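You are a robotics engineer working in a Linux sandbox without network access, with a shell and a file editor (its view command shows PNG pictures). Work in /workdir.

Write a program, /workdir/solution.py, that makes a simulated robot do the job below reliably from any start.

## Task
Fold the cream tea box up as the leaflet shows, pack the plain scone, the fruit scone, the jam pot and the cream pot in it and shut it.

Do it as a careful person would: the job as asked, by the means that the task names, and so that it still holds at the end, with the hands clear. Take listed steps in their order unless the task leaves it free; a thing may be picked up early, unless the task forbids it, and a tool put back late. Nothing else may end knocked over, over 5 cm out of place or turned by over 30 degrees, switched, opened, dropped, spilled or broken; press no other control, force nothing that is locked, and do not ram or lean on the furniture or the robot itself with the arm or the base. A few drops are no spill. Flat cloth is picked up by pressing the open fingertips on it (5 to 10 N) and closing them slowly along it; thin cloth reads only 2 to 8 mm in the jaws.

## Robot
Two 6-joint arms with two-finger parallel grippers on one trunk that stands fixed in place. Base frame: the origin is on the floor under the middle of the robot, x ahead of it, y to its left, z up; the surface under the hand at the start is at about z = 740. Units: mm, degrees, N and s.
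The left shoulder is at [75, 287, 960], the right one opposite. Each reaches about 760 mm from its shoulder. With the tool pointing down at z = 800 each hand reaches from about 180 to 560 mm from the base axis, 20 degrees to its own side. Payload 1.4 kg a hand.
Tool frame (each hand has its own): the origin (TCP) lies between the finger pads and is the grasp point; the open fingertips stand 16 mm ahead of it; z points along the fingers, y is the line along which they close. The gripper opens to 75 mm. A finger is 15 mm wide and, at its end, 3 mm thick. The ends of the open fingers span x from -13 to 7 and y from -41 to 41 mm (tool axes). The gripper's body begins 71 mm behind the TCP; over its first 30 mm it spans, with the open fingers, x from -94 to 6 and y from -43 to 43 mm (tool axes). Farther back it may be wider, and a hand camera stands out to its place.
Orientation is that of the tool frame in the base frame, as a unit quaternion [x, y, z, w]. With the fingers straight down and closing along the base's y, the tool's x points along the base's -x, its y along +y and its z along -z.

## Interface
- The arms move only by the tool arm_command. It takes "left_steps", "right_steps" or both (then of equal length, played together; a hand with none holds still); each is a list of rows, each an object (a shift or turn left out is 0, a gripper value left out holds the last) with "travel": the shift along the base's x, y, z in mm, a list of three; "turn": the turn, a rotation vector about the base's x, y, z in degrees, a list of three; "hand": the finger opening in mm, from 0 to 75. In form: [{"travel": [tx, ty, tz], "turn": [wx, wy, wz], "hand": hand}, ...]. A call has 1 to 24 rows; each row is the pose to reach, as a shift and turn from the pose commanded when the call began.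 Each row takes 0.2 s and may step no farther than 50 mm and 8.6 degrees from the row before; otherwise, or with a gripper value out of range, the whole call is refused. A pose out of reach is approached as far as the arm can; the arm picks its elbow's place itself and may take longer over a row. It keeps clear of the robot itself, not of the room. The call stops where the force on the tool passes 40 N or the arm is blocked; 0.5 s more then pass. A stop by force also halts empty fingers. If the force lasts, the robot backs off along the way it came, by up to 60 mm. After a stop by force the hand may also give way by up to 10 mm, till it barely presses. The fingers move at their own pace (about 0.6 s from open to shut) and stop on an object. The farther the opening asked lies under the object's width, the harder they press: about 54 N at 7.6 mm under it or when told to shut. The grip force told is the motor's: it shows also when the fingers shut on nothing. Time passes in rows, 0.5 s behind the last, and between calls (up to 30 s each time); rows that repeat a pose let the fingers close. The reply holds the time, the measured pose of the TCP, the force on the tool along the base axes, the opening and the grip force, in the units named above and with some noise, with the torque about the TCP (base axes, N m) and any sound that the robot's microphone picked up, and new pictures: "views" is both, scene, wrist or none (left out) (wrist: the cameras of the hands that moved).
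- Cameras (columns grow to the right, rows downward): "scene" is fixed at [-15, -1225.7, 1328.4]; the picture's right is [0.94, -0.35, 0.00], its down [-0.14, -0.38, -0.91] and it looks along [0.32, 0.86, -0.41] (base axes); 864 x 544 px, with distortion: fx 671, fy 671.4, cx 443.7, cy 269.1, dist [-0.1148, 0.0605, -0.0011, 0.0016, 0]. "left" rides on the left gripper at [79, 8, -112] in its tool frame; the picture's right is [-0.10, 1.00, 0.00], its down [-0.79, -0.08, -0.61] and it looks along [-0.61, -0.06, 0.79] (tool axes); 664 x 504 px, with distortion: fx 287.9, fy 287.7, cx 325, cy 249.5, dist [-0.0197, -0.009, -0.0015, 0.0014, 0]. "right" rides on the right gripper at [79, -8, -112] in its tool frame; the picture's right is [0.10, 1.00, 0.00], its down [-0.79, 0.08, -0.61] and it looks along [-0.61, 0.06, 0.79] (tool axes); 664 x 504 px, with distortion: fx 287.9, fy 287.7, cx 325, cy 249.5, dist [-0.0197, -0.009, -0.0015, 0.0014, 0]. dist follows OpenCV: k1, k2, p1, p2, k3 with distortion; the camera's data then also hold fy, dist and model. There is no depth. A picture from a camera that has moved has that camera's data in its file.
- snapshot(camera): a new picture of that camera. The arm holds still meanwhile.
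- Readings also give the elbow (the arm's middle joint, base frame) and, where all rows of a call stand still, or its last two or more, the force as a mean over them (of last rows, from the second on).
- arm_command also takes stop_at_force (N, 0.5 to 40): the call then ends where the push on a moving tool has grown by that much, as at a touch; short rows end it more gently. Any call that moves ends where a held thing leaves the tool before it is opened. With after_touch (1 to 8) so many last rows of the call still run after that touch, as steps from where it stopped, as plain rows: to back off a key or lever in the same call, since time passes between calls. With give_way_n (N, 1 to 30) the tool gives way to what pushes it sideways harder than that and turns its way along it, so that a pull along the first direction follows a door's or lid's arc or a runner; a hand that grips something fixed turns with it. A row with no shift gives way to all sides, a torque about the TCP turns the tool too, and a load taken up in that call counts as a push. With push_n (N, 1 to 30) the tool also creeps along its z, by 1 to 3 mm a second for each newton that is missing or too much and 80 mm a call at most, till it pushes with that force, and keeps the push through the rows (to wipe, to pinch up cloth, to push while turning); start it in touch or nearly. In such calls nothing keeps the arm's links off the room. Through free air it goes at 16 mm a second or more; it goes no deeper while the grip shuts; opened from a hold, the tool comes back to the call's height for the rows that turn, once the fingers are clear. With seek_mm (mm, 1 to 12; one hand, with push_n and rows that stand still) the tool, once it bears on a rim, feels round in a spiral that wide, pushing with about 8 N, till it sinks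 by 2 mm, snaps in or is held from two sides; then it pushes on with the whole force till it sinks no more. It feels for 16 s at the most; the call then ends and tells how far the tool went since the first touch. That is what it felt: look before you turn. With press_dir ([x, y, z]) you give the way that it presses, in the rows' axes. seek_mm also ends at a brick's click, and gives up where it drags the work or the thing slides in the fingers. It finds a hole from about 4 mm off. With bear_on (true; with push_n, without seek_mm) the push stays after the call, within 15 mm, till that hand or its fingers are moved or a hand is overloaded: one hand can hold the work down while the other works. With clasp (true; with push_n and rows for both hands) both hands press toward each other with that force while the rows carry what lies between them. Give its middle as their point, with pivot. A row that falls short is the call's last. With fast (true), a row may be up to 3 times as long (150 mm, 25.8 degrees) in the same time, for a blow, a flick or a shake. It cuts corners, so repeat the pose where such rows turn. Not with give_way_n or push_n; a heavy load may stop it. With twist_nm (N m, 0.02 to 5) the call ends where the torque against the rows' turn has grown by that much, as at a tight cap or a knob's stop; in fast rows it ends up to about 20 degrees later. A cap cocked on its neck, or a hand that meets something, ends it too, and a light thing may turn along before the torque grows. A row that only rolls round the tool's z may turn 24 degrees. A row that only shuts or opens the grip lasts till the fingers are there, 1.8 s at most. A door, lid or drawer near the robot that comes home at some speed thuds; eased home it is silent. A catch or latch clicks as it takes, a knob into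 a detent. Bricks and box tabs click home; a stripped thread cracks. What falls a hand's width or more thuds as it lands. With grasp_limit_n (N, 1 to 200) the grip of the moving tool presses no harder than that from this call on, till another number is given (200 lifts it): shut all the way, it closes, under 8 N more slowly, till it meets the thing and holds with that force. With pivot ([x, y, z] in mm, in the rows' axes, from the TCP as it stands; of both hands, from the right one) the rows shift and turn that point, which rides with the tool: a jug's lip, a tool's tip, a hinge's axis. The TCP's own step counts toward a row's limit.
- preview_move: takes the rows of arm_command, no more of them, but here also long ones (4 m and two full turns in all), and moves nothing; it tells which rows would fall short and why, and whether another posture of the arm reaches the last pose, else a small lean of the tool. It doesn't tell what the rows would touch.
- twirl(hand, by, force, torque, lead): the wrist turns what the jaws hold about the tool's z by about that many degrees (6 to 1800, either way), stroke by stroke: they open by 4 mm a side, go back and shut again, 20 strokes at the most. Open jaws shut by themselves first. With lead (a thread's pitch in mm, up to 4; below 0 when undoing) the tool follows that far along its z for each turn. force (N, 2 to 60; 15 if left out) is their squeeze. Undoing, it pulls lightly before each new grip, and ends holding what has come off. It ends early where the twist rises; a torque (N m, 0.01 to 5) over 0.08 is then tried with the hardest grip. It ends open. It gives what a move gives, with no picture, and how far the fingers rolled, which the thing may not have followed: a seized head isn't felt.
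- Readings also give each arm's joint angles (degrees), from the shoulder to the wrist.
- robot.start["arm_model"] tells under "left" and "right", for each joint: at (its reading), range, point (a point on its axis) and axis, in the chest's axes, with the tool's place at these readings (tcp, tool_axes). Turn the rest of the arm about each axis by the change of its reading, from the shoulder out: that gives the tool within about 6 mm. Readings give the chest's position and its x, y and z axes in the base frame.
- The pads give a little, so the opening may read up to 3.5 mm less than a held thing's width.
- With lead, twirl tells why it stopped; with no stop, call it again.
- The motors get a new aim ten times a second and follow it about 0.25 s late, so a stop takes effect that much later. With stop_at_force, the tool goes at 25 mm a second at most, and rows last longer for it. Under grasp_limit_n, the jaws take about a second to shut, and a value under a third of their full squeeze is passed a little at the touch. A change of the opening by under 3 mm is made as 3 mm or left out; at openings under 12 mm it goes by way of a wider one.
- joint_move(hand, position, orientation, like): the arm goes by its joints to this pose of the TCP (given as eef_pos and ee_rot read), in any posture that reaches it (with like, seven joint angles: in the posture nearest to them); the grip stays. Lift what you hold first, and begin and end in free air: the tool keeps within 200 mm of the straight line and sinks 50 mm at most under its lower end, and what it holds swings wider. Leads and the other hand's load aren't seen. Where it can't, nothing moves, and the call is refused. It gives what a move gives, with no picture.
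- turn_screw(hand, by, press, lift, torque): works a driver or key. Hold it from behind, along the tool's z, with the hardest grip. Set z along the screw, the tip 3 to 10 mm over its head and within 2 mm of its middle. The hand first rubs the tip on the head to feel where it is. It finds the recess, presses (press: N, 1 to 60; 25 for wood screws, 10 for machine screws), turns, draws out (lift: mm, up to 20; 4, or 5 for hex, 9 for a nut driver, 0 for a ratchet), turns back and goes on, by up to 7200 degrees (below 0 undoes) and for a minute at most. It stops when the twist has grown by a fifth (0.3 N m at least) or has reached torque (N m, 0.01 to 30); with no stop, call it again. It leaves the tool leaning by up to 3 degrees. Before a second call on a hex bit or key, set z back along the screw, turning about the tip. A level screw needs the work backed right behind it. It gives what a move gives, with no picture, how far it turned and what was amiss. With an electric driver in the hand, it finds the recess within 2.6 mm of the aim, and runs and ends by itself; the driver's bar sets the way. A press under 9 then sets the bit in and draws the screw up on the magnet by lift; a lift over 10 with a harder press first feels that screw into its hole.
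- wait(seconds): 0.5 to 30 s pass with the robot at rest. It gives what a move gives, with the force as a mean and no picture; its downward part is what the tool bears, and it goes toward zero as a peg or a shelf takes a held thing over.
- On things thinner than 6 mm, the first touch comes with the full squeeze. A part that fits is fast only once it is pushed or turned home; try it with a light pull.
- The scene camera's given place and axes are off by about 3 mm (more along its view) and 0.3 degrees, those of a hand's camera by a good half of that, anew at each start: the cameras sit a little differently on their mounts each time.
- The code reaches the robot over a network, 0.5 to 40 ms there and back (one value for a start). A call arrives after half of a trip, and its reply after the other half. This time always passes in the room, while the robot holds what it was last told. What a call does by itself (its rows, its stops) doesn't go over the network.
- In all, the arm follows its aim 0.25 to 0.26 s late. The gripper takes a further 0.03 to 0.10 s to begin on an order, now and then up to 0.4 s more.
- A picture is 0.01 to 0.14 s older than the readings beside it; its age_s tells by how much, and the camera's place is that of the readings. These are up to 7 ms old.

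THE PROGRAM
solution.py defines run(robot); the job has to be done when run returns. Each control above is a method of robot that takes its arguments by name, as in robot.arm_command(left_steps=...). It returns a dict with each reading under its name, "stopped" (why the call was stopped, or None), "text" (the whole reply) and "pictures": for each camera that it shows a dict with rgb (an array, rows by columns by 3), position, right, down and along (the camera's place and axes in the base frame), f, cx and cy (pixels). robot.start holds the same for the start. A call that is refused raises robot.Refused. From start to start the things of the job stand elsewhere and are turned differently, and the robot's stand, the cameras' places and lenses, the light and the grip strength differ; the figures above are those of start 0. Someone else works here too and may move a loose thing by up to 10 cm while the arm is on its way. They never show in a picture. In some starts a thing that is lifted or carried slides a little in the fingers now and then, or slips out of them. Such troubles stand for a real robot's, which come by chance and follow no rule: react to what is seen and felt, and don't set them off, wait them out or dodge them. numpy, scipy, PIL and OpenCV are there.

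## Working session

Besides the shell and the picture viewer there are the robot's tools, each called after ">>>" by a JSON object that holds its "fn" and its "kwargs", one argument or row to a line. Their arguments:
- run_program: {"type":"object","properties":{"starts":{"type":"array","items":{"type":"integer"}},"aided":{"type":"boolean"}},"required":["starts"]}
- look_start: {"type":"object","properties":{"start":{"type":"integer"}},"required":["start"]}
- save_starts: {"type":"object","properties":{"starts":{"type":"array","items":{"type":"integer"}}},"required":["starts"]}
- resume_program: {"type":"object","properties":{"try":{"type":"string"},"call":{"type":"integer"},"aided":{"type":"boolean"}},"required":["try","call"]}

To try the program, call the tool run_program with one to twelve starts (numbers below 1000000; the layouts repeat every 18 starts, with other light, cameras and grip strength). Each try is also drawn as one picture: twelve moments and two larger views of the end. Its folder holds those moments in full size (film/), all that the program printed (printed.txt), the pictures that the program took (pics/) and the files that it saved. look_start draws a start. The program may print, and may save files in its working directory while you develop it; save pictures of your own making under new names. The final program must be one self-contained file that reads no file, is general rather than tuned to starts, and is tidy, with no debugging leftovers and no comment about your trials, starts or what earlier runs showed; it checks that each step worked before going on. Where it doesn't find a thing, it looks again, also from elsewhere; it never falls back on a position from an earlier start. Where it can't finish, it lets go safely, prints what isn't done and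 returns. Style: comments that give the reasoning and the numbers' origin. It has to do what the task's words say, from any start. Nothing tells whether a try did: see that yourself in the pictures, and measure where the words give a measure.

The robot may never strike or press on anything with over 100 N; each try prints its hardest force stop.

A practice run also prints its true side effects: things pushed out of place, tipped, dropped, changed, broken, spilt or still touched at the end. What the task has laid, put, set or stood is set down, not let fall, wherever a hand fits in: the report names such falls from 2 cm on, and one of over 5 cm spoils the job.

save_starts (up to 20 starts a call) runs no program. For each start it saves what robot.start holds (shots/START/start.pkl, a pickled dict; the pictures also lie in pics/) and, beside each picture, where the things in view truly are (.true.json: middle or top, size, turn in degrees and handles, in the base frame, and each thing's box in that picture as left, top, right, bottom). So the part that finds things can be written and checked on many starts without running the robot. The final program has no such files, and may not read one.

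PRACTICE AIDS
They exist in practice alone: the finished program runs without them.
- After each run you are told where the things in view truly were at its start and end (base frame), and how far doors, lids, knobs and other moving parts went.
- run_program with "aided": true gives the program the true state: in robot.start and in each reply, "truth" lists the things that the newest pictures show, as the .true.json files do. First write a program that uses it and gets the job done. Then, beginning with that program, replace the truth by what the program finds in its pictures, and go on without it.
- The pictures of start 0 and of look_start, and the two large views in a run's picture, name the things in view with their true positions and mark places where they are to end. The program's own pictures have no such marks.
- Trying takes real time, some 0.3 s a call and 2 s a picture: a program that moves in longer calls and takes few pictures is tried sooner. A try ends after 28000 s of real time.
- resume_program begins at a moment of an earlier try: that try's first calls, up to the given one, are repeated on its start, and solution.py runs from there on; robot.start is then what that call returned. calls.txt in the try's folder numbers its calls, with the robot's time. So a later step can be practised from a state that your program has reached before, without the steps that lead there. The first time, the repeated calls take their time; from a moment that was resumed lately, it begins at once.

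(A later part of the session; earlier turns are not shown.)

```bash
cd /workdir; cat src/b_sight.py
```

```text
# ---------------------------------------------------------------- the card

def mirrored(half):
    return [half[0]] + [(-x, y) for x, y in half] + half[:0:-1]


# Each panel's parent and its outline as the blank lies flat, the crease to the parent first. The box frame lies on
# the table under the middle of the base, with y toward the front wall. "Far" is its +x side, away from the robot.
PANELS = {'base': (None, mirrored([(84, -89), (84, 89)])),
          'front wall': ('base', mirrored([(85.2, 89), (85.2, 132)])),
          'wall top': ('front wall', mirrored([(81.5, 132), (81.5, 138.7)])),
          'inner wall': ('wall top', mirrored([(81.5, 138.7), (78, 178.4)])),
          'back wall': ('base', mirrored([(84, -89), (84, -132.2)])),
          'lid': ('back wall', mirrored([(79.5, -132.2), (79.5, -300.2)])),
          'flap': ('lid', mirrored([(75, -300.2), (63, -334.3)]))}
SIDES = {1: 'far', -1: 'near'}
for s, side in SIDES.items():
    for name, parent, outline in (
            (' side', side + ' side', [(84, 85.6), (84, -85.6), (127, -85.6), (127, 85.6)]),
            (' front ear', side + ' side', [(125, 85.6), (86.4, 85.6), (86.4, 139.8), (116, 139.8), (125, 122)]),
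            (' back ear', side + ' side', [(125, -85.6), (86.4, -85.6), (86.4, -135.6), (116, -135.6), (125, -118)]),
            (' wing', 'lid', [(79.5, -293), (79.5, -136.3), (92, -143.5), (104, -158), (113.6, -177), (113.6, -280)]),
            (' tab', 'inner wall', [(29, 178.4), (63, 178.4), (63, 181.2), (29, 181.2)])):
        PANELS[side + name] = ('base' if name == ' side' else parent, [(s * x, y) for x, y in outline])


class Card:
    """The blank as slabs on hinges. Their faces are white, and their cut edges as brown as the table."""

    def __init__(self):
        self.names = list(PANELS)
        self.parents = [parent and self.names.index(parent) for parent, _ in PANELS.values()]
        outlines = [np.c_[outline, np.full(len(outline), CARD / 2)] for _, outline in PANELS.values()]
        self.hinges = np.array([(o[0] + o[1]) / 2 for o in outlines])
        self.axes = np.array([unit(o[1] - o[0]) * np.sign(np.cross(o[1] - o[0], o[2] - o[0])[2]) for o in outlines])
        self.carries = np.eye(len(outlines), dtype=bool)      # [panel, crease]: the crease swings the panel
        planes, marks = [], []
        for i, outline in enumerate(outlines):
            if i:
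                self.carries[i] |= self.carries[self.parents[i]]
            creases = [j for j, name in enumerate(self.names) if j == i or self.parents[j] == i and 'tab' not in name]
            faces = [(*Z, CARD, True), (*-Z, 0, True)]
            for a, b in zip(outline, np.roll(outline, -1, 0)):
                along, length = unit(b - a), np.linalg.norm(b - a)
                out = np.cross(along, Z) * np.sign(np.cross(along, Z) @ (a - outline.mean(0)))
                folded = any(abs(self.axes[j] @ out) + abs((self.hinges[j] - a) @ out) < 0.1 for j in creases)
                faces.append((*out, out @ a, folded))
                marks += [(*(a + along * d + Z * z), *along, i)
                          for d in np.arange(length % 6 / 2 + 3, length - 2, 6) for z in (-CARD / 2, CARD / 2)]
            planes.append(faces + faces[:1] * (8 - len(faces)))
        self.planes, self.marks = np.array(planes, float), np.array(marks)

    def unmoved(self, creases):
        """Which panels none of these creases swings."""
        return ~self.carries[:, [self.names.index(name) for name in creases]].any(1)

    def reach(self, crease):
        """How far from a crease the card that it swings extends."""
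        i = self.names.index(crease)
        marks = self.marks[~self.unmoved([crease])[self.marks[:, 6].astype(int)], :3]
        return np.linalg.norm(np.cross(marks - self.hinges[i], self.axes[i]), axis=1).max()

    def points(self, frames, column=0):
        """The marks along all edges where they now are; with column 3, the edges' directions there."""
        panel = self.marks[:, 6].astype(int)
        turned = np.einsum('nij,nj->ni', frames[0][panel], self.marks[:, column:column + 3])
        return turned if column else turned + frames[1][panel]

    def frames(self, box, angles):
        """For each panel the turn and shift that take it from flat to where it is."""
        R, t = [box.R], [box.p]
        for name, parent, hinge, axis in list(zip(self.names, self.parents, self.hinges, self.axes))[1:]:
            R.append(R[parent] @ turn(axis, angles[name]))
            t.append(t[parent] + (R[parent] - R[-1]) @ hinge)
        return np.array(R), np.array(t)

    def cast(self, frames, origin, rays):
        """How far along each ray it meets the card (inf: never), whether the card is white there, and whether it
        is sure to look so: the outside of a raised panel may take the colour of the table, which lights it."""
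        normals = np.einsum('pij,pfj->pfi', frames[0], self.planes[..., :3])
        room = self.planes[..., 3] + np.einsum('pfi,pi->pf', normals, frames[1] - origin)
        rate = (normals.reshape(-1, 3) @ rays.T + 1e-9).astype(np.float32).reshape(*room.shape, -1)
        reach = room[..., None].astype(np.float32) / rate
        entry = np.where(rate < 0, reach, 0)
        near = entry.max(1)
        near[near >= np.where(rate > 0, reach, np.inf).min(1)] = np.inf
        panel, each = near.argmin(0), np.arange(len(rays))
        depth, face = near[panel, each], entry[panel, :, each].argmax(1)
        return depth, np.isfinite(depth) & (self.planes[panel, face, 4] > 0), (face != 1) | (normals[panel, 1, 2] > 0.5)

    def edges(self, frames, view, anywhere=False):
        """Points where the view should show white card end: place, panel, pixel, the way out of the white, and
        whether the edge is sure to show."""
        panel = self.marks[:, 6].astype(int)
        place, along = self.points(frames), self.points(frames, 3)
        pixel = view.project(place)
        out = (view.project(place + along) - pixel) @ [[0, 1], [-1, 0]]
        out /= np.linalg.norm(out, axis=1)[:, None] + 1e-9
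        depth = view.camera.local(place)[:, 2]
        k = np.flatnonzero((np.isfinite(view.sample(view.white, pixel)) | anywhere) & (depth > 30))

        def beside(pixels):
            return self.cast(frames, view.camera.p, view.rays(pixel[k] + pixels * out[k]))

        (near, white, _), (far, also, _) = beside(0.3), beside(-0.3)
        out[k[white]] *= -1
        k = k[(white != also) & (np.minimum(near, far) > depth[k] - 4)]
        # Blur swallows a strip of white or of brown that is much under two pixels wide.
        _, white, sure = beside(-2)
        wide = white & ~beside(1.3)[1]
        return (*(values[k[wide]] for values in (place, panel, pixel, out)), sure[wide])


# ---------------------------------------------------------------- pictures

# The food in the order of packing: the hand on its side, its top's radius and height, its place in the box and the
# squeeze that it gets. A scone dents from 7 N on, and the jaws overshoot a light squeeze by up to 4 N.
Food = collections.namedtuple('Food', 'hand radius height spot squeeze')
FOOD = {'plain scone': Food('left', 23, 26, (33, 33), 2), 'fruit scone': Food('left', 23, 26, (-33, 33), 2),
        'jam pot': Food('right', 20, 30, (33, -33), 12), 'cream pot': Food('right', 24, 28, (-33, -33), 12)}


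def ramp(values, zero, one):
    return np.nan_to_num((values - zero) / (one - zero)).clip(0, 1)


def level(xs, ys, z):
    """A grid of places at one height."""
    return np.stack(np.meshgrid(xs, ys, z, indexing='ij'), -1)[:, :, 0]


def lid_colour(name, hue, tint):
    """1 or more on that pot's lid. Wood, white and the trays' blue lie on one line of hue over tint, and so do their
    blends in a blurred picture. The cream's yellow lies 0.2 over that line, the jam's red 0.4 under it."""
    return np.nan_to_num((hue - 1 - 0.34 * (tint - 1)) / (-0.28 if 'jam' in name else 0.13))


class View:
    """A picture without its distortion. `slope` tells how the robot's faults shift and turn its camera."""

    def __init__(self, picture, slope):
        self.focal, self.middle = vec(picture['f'], picture['fy']), vec(picture['cx'], picture['cy'])
        lens = np.r_[np.c_[np.diag(self.focal), self.middle], [Z]]
        self.rgb = cv2.undistort(np.asarray(picture['rgb'], np.float32), lens, vec(*picture['dist']))
        self.given = Pose(picture['position'], orthonormal(np.c_[picture['right'], picture['down'], picture['along']]))
        self.camera, self.slope = self.given, slope
        self.own = np.zeros(6)      # what is left over for this picture alone, chiefly play in the joints
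        # Light and shade change the brightness tenfold but leave blue over red alone: about 0.47 on the wood,
        # 1.7 times that on the card and 3 times that on the trays.
        red, green, blue = np.moveaxis(cv2.GaussianBlur(self.rgb, (0, 0), 0.7) + 1, 2, 0)
        wooden = (blue < 0.62 * red) & (red > 90)
        wood, grain = ([np.median((c / red)[wooden]) for c in (blue, green)] if wooden.sum() > 5000 else (0.47, 0.74))
        self.tint, self.hue = blue / red / wood, green / red / grain
        # The grippers are as grey as the card but far darker; thin dark lines are the card's own cut edges.
        dark = (red < np.where(self.tint > 1.2, 0.36, 0.27) * np.percentile(red, 90)).astype(np.uint8)
        self.dark = cv2.dilate(cv2.morphologyEx(dark, cv2.MORPH_OPEN, np.ones((7, 7))), np.ones((5, 5))) > 0
        self.white = np.where(self.dark | (self.tint > 2.3), np.nan, blue - 1.3 * wood * red).astype(np.float32)

    def aim(self, faults):
        twist = self.slope @ faults + self.own
        self.camera = Pose(self.given.p + twist[:3], from_rotvec(twist[3:]) @ self.given.R)

    def project(self, places):
        seen = self.camera.local(places)
        return seen[..., :2] / np.maximum(seen[..., 2:], 1) * self.focal + self.middle

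    def rays(self, pixels):
        flat = (pixels - self.middle) / self.focal
        return np.concatenate([flat, np.ones_like(flat[..., :1])], -1) @ self.camera.R.T

    def ground(self, pixels, height):
        rays = self.rays(pixels)
        return self.camera.p + rays * (height - self.camera.p[2]) / rays[..., 2:]

    @staticmethod
    def sample(image, pixels):
        """The image at the pixels; nan outside it."""
        if not pixels.size:
            return np.zeros(pixels.shape[:-1])
        grid = pixels.reshape(len(pixels), -1, 2).astype(np.float32)
        values = cv2.remap(image, grid, None, cv2.INTER_LINEAR, borderValue=(np.nan,) * 3)
        return values.reshape(pixels.shape[:-1] + image.shape[2:])

    def steps(self, pixels, out, radius):
        """Where within the radius the white ends, along `out`, and how clearly: 0 to 1, or nan if that is hidden."""
        offsets = np.arange(-radius - 2, radius + 2.1, 0.5)
        line = self.sample(self.white, pixels[:, None] + offsets[:, None] * out[:, None])
        inner, outer = line[:, :-6], line[:, 6:]
        clear = np.nan_to_num((inner > 0) * (inner - outer) / (np.abs(inner) + np.abs(outer) + 8))
        drop = np.nan_to_num(line[:, 1:-5] - line[:, 5:-1])
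        best, each = (drop * clear.clip(0))[:, 1:-1].argmax(1) + 1, np.arange(len(line))
        a, b, c = (drop[each, best + k] for k in (-1, 0, 1))
        offset = offsets[3 + best] + np.clip(0.25 * (c - a) / np.maximum(2 * b - a - c, 1e-3), -0.5, 0.5)
        return offset, np.where(np.isnan(inner + outer)[:, len(offsets) // 2 - 3], np.nan, clear[each, best])

    def rates(self, places, out):
        """Pixels along `out` for each mm that a place moves, and for each mm and degree that the camera does."""
        seen = self.camera.local(places)
        across = out * self.focal / seen[:, 2:]
        rate = np.c_[across, -(across * seen[:, :2]).sum(1) / seen[:, 2]] @ self.camera.R.T
        return rate, -np.c_[rate, np.radians(np.cross(places - self.camera.p, rate))]

    def food(self, name, top, taken=(), near=None):
        """Where that item's top, at that height, shows best, and how well from 0 to 1. Places that are `taken`
        don't count, nor those far from `near`."""
        grid = level(np.arange(170, 770, 1.5), np.arange(-720, 720, 1.5), top)
        pixels, radius = self.project(grid), FOOD[name].radius
        hue, tint, red = (self.sample(image, pixels) for image in (self.hue, self.tint, self.rgb[..., 0].copy()))

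        def share(image, inner, outer, toward=(0, 0)):
            """The image's mean over a ring round each place, or over the third of the ring that lies one way."""
            x, y = np.ogrid[-33:34:1.5, -33:34:1.5]
            r = np.hypot(x, y)
            ring = ramp(r, inner - 1.5, inner) * ramp(r, outer + 1.5, outer)
            ring *= x * toward[0] + y * toward[1] >= r * any(toward) / 2
            return cv2.filter2D(image.astype(np.float32), -1, ring / ring.sum())

        # Against the wood, hue and tint are 0.82 and 0.66 on a crust.
        if 'scone' in name:
            crust = ramp(hue, 0.94, 0.86) * ramp(hue, 0.6, 0.7) * ramp(tint, 1.1, 0.9)
            score = share(crust, 0, radius - 1) - share(crust, radius + 2, radius + 6)
            # Currants are specks under 0.8 times as bright as the crust around them.
            red = np.nan_to_num(red)
            currants = ramp(share(red < 0.8 * cv2.blur(red, (7, 7)), 0, radius - 5), 0.004, 0.02)
            score *= 0.8 + 0.2 * (currants if 'fruit' in name else 1 - currants)
        else:
            rim = lid_colour(name, hue, tint).clip(0, 1.5)
            around = [(share(rim, radius - 4, radius - 1.5, way) - share(rim, radius - 13, radius - 10, way)).clip(0, 1)
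                      for way in ((1, 0), (0, 1), (-1, 0), (0, -1))]
            score = np.prod(around, 0) ** 0.25 * share(ramp(tint, 1.05, 1.35), 0, radius - 10)
            if 'jam' in name and near is None:
                # Nothing else on the table is red, so a pot that shows no ring is still worth a closer look.
                score = np.maximum(score, 0.47 * np.tanh(6 * share(ramp(hue, 0.76, 0.66), 0, radius + 2)))
        for place in taken:
            score[np.linalg.norm(grid[..., :2] - place[:2], axis=2) < 30] = 0
        if near is not None:
            score[np.linalg.norm(grid - near, axis=2) > 45] = 0
        best = grid[np.unravel_index(score.argmax(), score.shape)]
        weight = (score - 0.85 * score.max()).clip(1e-9) * (np.linalg.norm(grid - best, axis=2) < 10)
        return np.tensordot(weight, grid, 2) / weight.sum(), score.max()

    def sketch(self, name, middle, top, behind):
        """A pot whose lid faces `top`, as it shows on the level of its middle: shares of its lid's colour and of white,
        in cells of 1.5 mm."""
        radius, height = FOOD[name].radius, FOOD[name].height
        u = unit(np.cross(top, Z + 0.01 * X))
        circle = np.array([c * u + s * np.cross(top, u) for c, s in map(cos_sin, range(0, 360, 15))])

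        def rings(*rings):
            places = np.concatenate([middle + (height / 2 - down) * top + r * circle for down, r in rings])
< truncated lines 253-290 >
...], match))
        return max(fits, key=lambda fit: fit[2])

    def fingertip(self, guess):
        """The pixel of the fingertip that points up the picture near the guess, or None."""
        grid = guess + np.stack(np.meshgrid(np.arange(-16, 16, 0.25), np.arange(-12, 22, 0.25)), -1)
        red = self.sample(self.rgb, grid)[..., 0]
        finger, behind = np.percentile(red, 12), np.median(red[:40])
        count, labels = cv2.connectedComponents((red < (finger + behind) / 2).astype(np.uint8))
        rows, columns = np.nonzero(labels == np.bincount(labels[-1], minlength=count + 1)[1:].argmax() + 1)
        if behind < 2.2 * finger or not len(rows) or rows.min() == 0:
            return None
        # The tip is 3 mm, some 6 pixels, wide: its top 3 pixels cover about 18.
        top = rows < rows.min() + 12
        return grid[0, 0] + vec(columns[top].mean(), rows[top].mean()) / 4 if 10 < top.sum() / 16 < 26 else None


class Sight:
    """Keeps the box's pose, its creases' angles and the robot's faults in step with the pictures."""

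    SLOTS = {'left': slice(0, 22), 'right': slice(22, 44), 'scene': slice(44, 50)}
    FINGERTIP = vec(4.5, 39.55, 16)    # what a hand's camera sees as the end of an open finger

    def __init__(self, arms):
        self.arms, self.card, self.levers = arms, Card(), {}
        self.box = self.kept = None     # the pose being worked out, and the one that the last look ended with
        self.angles = dict.fromkeys(self.card.names[1:], 0.0)
        self.locked = {'far tab', 'near tab'}   # creases that cannot move
        self.faults = np.r_[Arm.USUAL, Arm.USUAL, np.zeros(6)]
        # Covariance of the faults and of the box's x, y and yaw.
        self.doubt = np.diag(np.r_[Arm.SPREAD, Arm.SPREAD, [4] * 3, [0.3] * 3, 30, 30, 10] ** 2)
        for hand, arm in arms.items():
            arm.fault = self.faults[self.SLOTS[hand]]

    def view(self, camera, picture):
        view, arm = View(picture, np.zeros((6, len(self.faults)))), self.arms.get(camera)
        if arm:
            # The camera's place is reckoned from the tool's, so that the two cannot drift apart.
            lever = self.levers.setdefault(camera, view.given.local(arm.reading.p))
            view.given.p = arm.reading.p - view.given.R @ lever
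        view.slope[:, self.SLOTS[camera]] = arm.camera_effects(view.given.p) if arm else np.eye(6)
        view.aim(self.faults)
        return view

    def mount(self, hand, view):
        """Learn from the open fingertips in its picture how a hand's camera sits."""
        arm, mount = self.arms[hand], np.arange(len(self.faults))[self.SLOTS[hand]][-6:]
        view.camera = view.given
        tips = arm.reading.at([self.FINGERTIP * (1, k, 1) for k in (-1, 1)])
        guesses = view.project(tips)
        found = [view.fingertip(guess) for guess in guesses]
        if arm.width > 74 and all(pixel is not None for pixel in found):
            J = np.zeros((4, len(self.doubt)))
            J[:, mount] = view.rates(tips.repeat(2, 0), np.tile(np.eye(2), (2, 1)))[1] @ view.slope[:, mount]
            gain = self.doubt @ J.T @ np.linalg.inv(J @ self.doubt @ J.T + 0.5 ** 2 * np.eye(4))
            self.faults += gain[:-3] @ ((found - guesses).ravel() - J[:, :-3] @ self.faults)
            self.doubt -= gain @ J @ self.doubt
        view.aim(self.faults)

    def release(self, box):
        """Forget where the box was; it is now somewhere near this pose."""
        self.box = self.kept = box
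        self.doubt[-3:], self.doubt[:, -3:] = 0, 0
        self.doubt[-3:, -3:] = np.diag(vec(30, 30, 10) ** 2)

    def align(self, view, shift, swing):
        """Shift and turn a view's camera, whose place is not yet known well, until it sees the box where it is."""
        box = self.search([view], self.box, shift, swing)[0]
        view.own += np.r_[self.box.at(box.local(view.camera.p)) - view.camera.p, 0, 0, self.box.yaw - box.yaw]
        view.aim(self.faults)

    def search(self, views, box, shift, swing, leave=()):
        """The pose within `shift` mm and `swing` degrees of the box that best puts card inside its outline and
        table outside, and the share of the outline where that holds."""
        counts = self.card.unmoved(leave)
        for margin, step, twist in ((8, 10, 3), (3, 2.5, 0.75)):
            frames = self.card.frames(box, self.angles)
            grid = np.arange(-shift, shift + 0.1, step)
            shifts = np.stack(np.meshgrid(grid, grid, 0), -1).reshape(-1, 3).astype(np.float32)
            turns = np.arange(-swing, swing + 0.1, twist)
            score, count = np.zeros((len(turns), len(shifts))), 1
            for view in views:
                places, panel, _, out, _ = self.card.edges(frames, view, anywhere=True)
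                out = margin * out @ view.camera.R[:, :2].T
                (_, white, _), (depth, *_) = (self.card.cast(frames, view.camera.p, places + k * out - view.camera.p)
                                              for k in (-1, 1))
                pairs = np.stack([places - out, places + out])[:, white & np.isinf(depth) & counts[panel]][:, ::2]
                colour = np.log(view.tint.clip(1.05, 1.6)) / math.log(1.6 / 1.05)    # card less wood gives 1
                colour = np.where(np.isnan(view.white), np.nan, colour).astype(np.float32)
                for i, angle in enumerate(turns):
                    turned = box.p + (pairs - box.p) @ turn(Z, angle).T
                    inner, outer = (view.sample(colour, view.project(shifts[:, None] + p)) for p in turned)
                    score[i] += np.nansum(inner - outer, 1)
                count += pairs.shape[1]
            i, k = np.unravel_index(score.argmax(), score.shape)
            box, shift, swing = Pose(box.p + shifts[k], turn(Z, turns[i]) @ box.R), step, twist
        return box, score.max() / count

    def scan(self, views, trials):
        """Of the trial angles, adopt those whose edges the views show best."""
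        def score(trial):
            frames = self.card.frames(self.box, {**self.angles, **trial})
            total = 0
            for view in views:
                _, _, pixels, out, sure = self.card.edges(frames, view)
                offset, clear = view.steps(pixels, out, 2.5)
                merit = np.minimum(clear, 0.6) * (1 - (offset / 4) ** 2) - 0.25
                total += np.nansum(np.where(sure, merit, merit.clip(-0.05)))
            return total

        self.angles.update(max(trials, key=score))

    def fit(self, views, radii, leave=(), learn=True):
        """Bring faults, pose and angles into the best agreement with the edges, seeking these ever nearer.
        Panels swung by the creases in `leave` don't count. Gives the share of edges met in each view."""
        names, n = self.card.names, len(self.faults)
        first = n + 2 + len(names)
        # Unknowns: faults, box (x, y, yaw), angles, each view's own twist. A crease that was folded creeps.
        creep = [0.01 if name in self.locked else 0.5 if abs(self.angles[name]) < 3 else 3 for name in names[1:]]
        prior = np.diag(np.r_[np.zeros(n), 0.3, 0.3, 0.1, creep, ([0.8] * 3 + [0.2] * 3) * len(views)] ** 2)
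        prior[:n + 3, :n + 3] += self.doubt
        weight, faults = np.linalg.inv(prior), self.faults.copy()
        moved = np.r_[np.zeros(first), np.ravel([view.own for view in views])]
        moved[n:n + 3] = *(self.box.p - self.kept.p)[:2], to_rotvec(self.box.R @ self.kept.R.T)[2]
        counts = self.card.unmoved(leave)
        for radius in radii:
            R, t = frames = self.card.frames(self.box, self.angles)
            axes, hinges = np.einsum('pij,pj->pi', R, self.card.axes), np.einsum('pij,pj->pi', R, self.card.hinges) + t
            axes[0], hinges[0] = Z, self.box.p
            rows, misses, shares = [], [], []
            for i, view in enumerate(views):
                places, panel, pixels, out, sure = self.card.edges(frames, view)
                offset, clear = view.steps(pixels, out, radius)
                k = (clear > 0.3) & counts[panel]
                met = k & (np.abs(offset) < 1.2)
                shares.append(met.sum() / ((np.isfinite(clear) & counts[panel] & (sure | met)).sum() + 10))
                rate, twist = view.rates(places[k], out[k])
                swing = np.einsum('npi,ni->np', np.cross(axes, places[k, None] - hinges), rate)
                J = np.zeros((k.sum(), len(moved)))
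                J[:, :first] = np.c_[twist @ view.slope, rate[:, :2], np.radians(swing) * self.card.carries[panel[k]]]
                J[:, first + 6 * i:first + 6 * i + 6] = twist
                rows.append(J)
                misses.append(offset[k])
            J, miss, step = np.concatenate(rows), np.concatenate(misses), np.zeros(len(moved))
            scale = max(0.6, radius / 4)
            for _ in range(4):
                # Cauchy weights: an edge that belongs to something else pulls hardly at all.
                trust = 1 / (scale ** 2 + (miss - J @ step) ** 2) / 2
                normal = J.T @ (J * trust[:, None]) + weight
                step = np.linalg.solve(normal, J.T @ (trust * miss) - weight @ moved)
            moved += step
            self.box = Pose(self.box.p + (*step[n:n + 2], 0), turn(Z, step[n + 2]) @ self.box.R)
            for name, change in zip(names[1:], step[n + 3:first]):
                self.angles[name] = max(self.angles[name] + change, -60 if ' ear' in name else -4)
            for view, own in zip(views, moved[first:].reshape(-1, 6)):
                view.own = own.copy()
                view.aim(faults + moved[:n])
        if learn:
            self.faults += moved[:n]
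            self.kept, self.doubt = self.box, np.linalg.inv(normal)[:n + 3, :n + 3]
        else:
            for view in views:
                view.own += view.slope @ moved[:n]
        return shares

    def guess(self, views, name):
        """Find a crease's angle anew, by trying all that it can have."""
        low, high = (-60, 130) if ' ear' in name else (-6, 110)
        step = math.degrees(4 / self.card.reach(name))
        if name == 'lid':
            # The back wall bears the greater moment, so the lid's own crease is never folded much farther.
            self.scan(views, [{'back wall': wall, name: angle}
                              for wall in range(0, 95, 8) for angle in np.arange(low, wall + 12, 1.5 * step)])
        elif name == 'inner wall':
            # The wall's three creases are seen as one shape: unrolled, sprung back part of the way, or rolled in.
            shapes = (0, 0), (25, 10), (42, 10), (55, 10), (55, 25), (55, 40), (55, 55)
            self.scan(views, [{'front wall': wall, 'wall top': top, name: inner} for wall, (top, inner) in
                              [*itertools.product(range(0, 95, 4), shapes), (89, (80, 99))]])
        else:
            self.scan(views, [{name: angle} for angle in np.arange(low, high, step)])

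    def update(self, views, creases, need):
        """Take in new views, with the angles of these creases unknown, if the two best show `need` of their edges."""
        angles, kept, doubt = dict(self.angles), self.kept, self.doubt

        def reset():
            self.angles.update(angles)
            self.box, self.kept, self.doubt = kept, kept, doubt.copy()
            for view in views:
                view.own[:] = 0
                view.aim(self.faults)

        def trial(box=None):
            reset()
            if box:
                self.release(box)
            self.fit(views, (9, 6, 3), creases, learn=False)
            for i, name in enumerate(creases):
                self.guess(views, name)
                if name == 'lid':       # the wings and the flap are small, and can be told only on a well-placed lid
                    self.fit(views, (4, 3, 2), creases[i + 1:], learn=False)
            return np.mean(sorted(self.fit(views, (4, 3, 2), learn=False))[-2:])

        share = trial()
        if share < 0.8:
            reset()
            moved = trial(self.search(views, kept, 120, 21, creases)[0])
            # A low camera hardly tells how far off the box is: one that was not touched is presumed to lie still.
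            touched = doubt[-1, -1] > 50
            share = moved if moved > (share if touched else max(share + 0.15, 0.55)) else trial()
        # A search may light on the leaflet or a tray, so a box that seems to lie far off has to fit well.
        if share < need or share < 0.6 and np.linalg.norm(self.box.p - kept.p) > 40:
            reset()
            return False
        self.fit(views, (2, 2))
        return True


class Room:
    """The table seen from above: where its near edge runs and how much free space there is at each place."""

    CELL = 3
    XS, YS = np.arange(150, 720, CELL), np.arange(-630, 630, CELL)

    def __init__(self, sight, views):
        grid = level(self.XS, self.YS, TABLE)
        tints, rises = [], []
        for view in views:
            pixels = view.project(grid)
            tints.append(view.sample(np.where(view.dark, np.nan, view.tint).astype(np.float32), pixels))
            # The floor is wood too, but darker and duller than the table.
            red, _, blue = np.moveaxis(view.sample(view.rgb, pixels), 2, 0)
            glow = np.where(tints[-1] < 1.45, np.log(np.maximum(red - blue, 5)), np.nan)[:, np.abs(self.YS) < 450]
            rises.append(np.mean([np.roll(glow, -i, 0) - np.roll(glow, i, 0) for i in (1, 2, 3)], 0).clip(-0.5, 0.5))
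        rises = np.concatenate(rises, 1)[3:np.searchsorted(self.XS, sight.box.p[0])]
        rise = np.nansum(rises, 1) / (np.isfinite(rises).sum(1) + 60)
        # The grain gives steps of up to 0.07, the edge 0.25 or more. An edge out of view is too near to matter.
        self.edge = self.XS[rise.argmax() + 3] if rise.max() > 0.14 else 0
        above = sight.box.p + 5000 * Z
        blank = sight.card.cast(sight.card.frames(sight.box, sight.angles), above, (grid - above).reshape(-1, 3))[0]
        blank = cv2.dilate(np.isfinite(blank).reshape(grid.shape[:2]).astype(np.uint8), np.ones((3, 3)))
        # Whatever most views don't show as wood is in the way, unless it is the blank or lies off the table.
        taken = (np.ma.median(np.ma.masked_invalid(tints), 0).filled(0) > 1.33) & (blank == 0)
        taken[self.XS < self.edge] = False
        taken = cv2.morphologyEx(taken.astype(np.uint8), cv2.MORPH_OPEN, np.ones((5, 5)))
        taken = cv2.morphologyEx(taken, cv2.MORPH_CLOSE, np.ones((19, 19)))     # food may pass for wood
        inside, outside = (cv2.distanceTransform(mask, cv2.DIST_L2, 5) for mask in (taken, 1 - taken))
        self.free = self.CELL * (outside - inside)

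    def clearance(self, places):
        cells = np.rint((places[:, :2] - (self.XS[0], self.YS[0])) / self.CELL).astype(int)
        return self.free[tuple(cells.clip(0, np.array(self.free.shape) - 1).T)].min()
```

```bash
cd /workdir; sed -n 245,295p src/b_sight.py; cat pe.py; cat pv.py
```

```text
        """A pot whose lid faces `top`, as it shows on the level of its middle: shares of its lid's colour and of white,
        in cells of 1.5 mm."""
        radius, height = FOOD[name].radius, FOOD[name].height
        u = unit(np.cross(top, Z + 0.01 * X))
        circle = np.array([c * u + s * np.cross(top, u) for c, s in map(cos_sin, range(0, 360, 15))])

        def rings(*rings):
            places = np.concatenate([middle + (height / 2 - down) * top + r * circle for down, r in rings])
            cells = (self.ground(self.project(places), middle[2]) - middle)[:, 1::-1] / 1.5 + 36
            return cv2.convexHull(np.rint(16 * cells).astype(np.int32))

        # The lid is 8 mm high and bears a white disc. A label covers a part of the jam pot's red side.
        parts = [(rings((8, radius - 1), (height, radius - 2.5)), (0.75, 0.25) if 'jam' in name else (0, 1)),
                 (rings((0, radius), (8, radius)), (1, 0))]
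        faces_us = top @ (self.camera.p - middle) > height / 2
        sketch = np.full((73, 73, 2), behind, np.float32)
        for outline, colour in parts + [(rings((0, radius - 5)), (0.1, 0.9))] if faces_us else parts[::-1]:
            cv2.fillConvexPoly(sketch, outline, colour, shift=4)
        return cv2.GaussianBlur(sketch, (0, 0), 0.8)

    def pot(self, name, near=None):
        """Where the middle of a pot that may have fallen over shows best, the way its lid faces, and how well."""
        grid = level(np.arange(90, 850, 1.5), np.arange(-800, 800, 1.5), TABLE + 20)
        hue, tint, dark = (self.sample(image.astype(np.float32), self.project(grid))
                           for image in (self.hue, self.tint, self.dark))
        lid = lid_colour(name, hue, tint).clip(0, 1) * ramp(tint, 2.2, 1.8)
        white = ramp(tint, 1.1, 1.35) * ramp(tint, 2.4, 2.1) * (dark == 0) * (1 - lid)
        colours = np.dstack([lid, white]).astype(np.float32)
        # Worth a try are spots of the lid's colour, and white ones as large as a pot.
        hint = 3 * cv2.blur(lid, (30, 30)) + cv2.blur(white, (20, 20)) - cv2.blur(white, (60, 60))
        hint[:52] = hint[-52:] = hint[:, :52] = hint[:, -52:] = -1
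        if near is not None:
            hint[np.linalg.norm(grid[..., :2] - near[:2], axis=2) > 50] = -1
        fits = []
        for _ in range(4):
            i, k = np.unravel_index(hint.argmax(), hint.shape)
            hint[i - 25:i + 25, k - 25:k + 25] = -1
            patch = colours[i - 52:i + 53, k - 52:k + 53]
            behind = np.median(patch, (0, 1))
            tops = [Z, -Z] + [vec(*cos_sin(a), 0) for a in range(0, 360, 10)]
            sketches = np.array([self.sketch(name, grid[i, k], top, behind) for top in tops])
            mask = cv2.dilate(np.float32(np.abs(sketches - behind).max((0, 3)) > 0.1), np.ones((5, 5)))
            misses = np.array([cv2.matchTemplate(patch, s, cv2.TM_SQDIFF, mask=mask) for s in sketches])
            best, di, dk = np.unravel_index(misses.argmin(), misses.shape)
            match = 1 - misses.min() / ((sketches[best] - behind) ** 2).sum()
            fits.append((grid[i + di - 16, k + dk - 16], tops[best], match))
        return max(fits, key=lambda fit: fit[2])

    def fingertip(self, guess):
        """The pixel of the fingertip that points up the picture near the guess, or None."""
        grid = guess + np.stack(np.meshgrid(np.arange(-16, 16, 0.25), np.arange(-12, 22, 0.25)), -1)
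exec(open('/workdir/pv.py').read())
import time,re
from multiprocessing import Pool
cv2.setNumThreads(1)
def one(a):
    r,n,name=a
    e,g,V=load(r,n); v=list(V.values())[0]; t=time.time(); m,top,q=v.pot(name); T=e['T'][name]; c=truth(e,name)
    m=v.ground(v.project(m),c[2])
    return r,n,name,q,(m-c)[:2],top,T.get('tilt',0),time.time()-t,list(V)[0]
jobs=[]
for r in sys.argv[1:]:
  for d in sorted(glob.glob(f'runs/{r}*')):
    k=0
    for l in open(d+'/log.txt'):
        m=re.match(r'(\d+) \d+s  see (jam|cream)',l)
        if m and k<26: k+=1; jobs.append((d[5:],int(m[1]),m[2]+' pot'))
with Pool(8) as p: R=p.map(one,jobs)
ok=[x for x in R if x[6]<10 and x[5][2]==1 and np.linalg.norm(x[4])<20]
print(len(ok),'of',len(R),'upright & right; match pct',np.percentile([x[3] for x in ok],[0,5,25,50,95]),'time',np.mean([x[7] for x in R]))
for x in R:
    if not any(x is y for y in ok): print(x[0],x[1],x[2],f'{x[3]:.2f}',np.round(x[4]),'top',x[5][2] or round(math.degrees(math.atan2(x[5][1],x[5][0]))),'tilt',x[6],x[8])
import pickle,glob,sys,numpy as np
for f in sorted(glob.glob('/workdir/src/*.py')): exec(open(f).read())
np.set_printoptions(suppress=True,precision=2,linewidth=200)
def load(r,n):
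    e=pickle.load(open(f'/workdir/runs/{r}/look_{int(n):04d}.pkl','rb'))
    arms={h:Arm(e['start'],h) for h in HANDS}
    for a in arms.values(): a.read(e['reply'])
    g=Sight(arms); g.faults[:]=e['faults']; g.levers=e['levers']; g.box=g.kept=Pose(*e['box']); g.angles.update(e['angles'])
    V={c:g.view(c,dict(p,rgb=cv2.imdecode(p['rgb'],1))) for c,p in e['pics'].items()}
    return e,g,V
def truth(e,name): return Pose(*e['gauge']).at(e['T'][name]['centre'])
```

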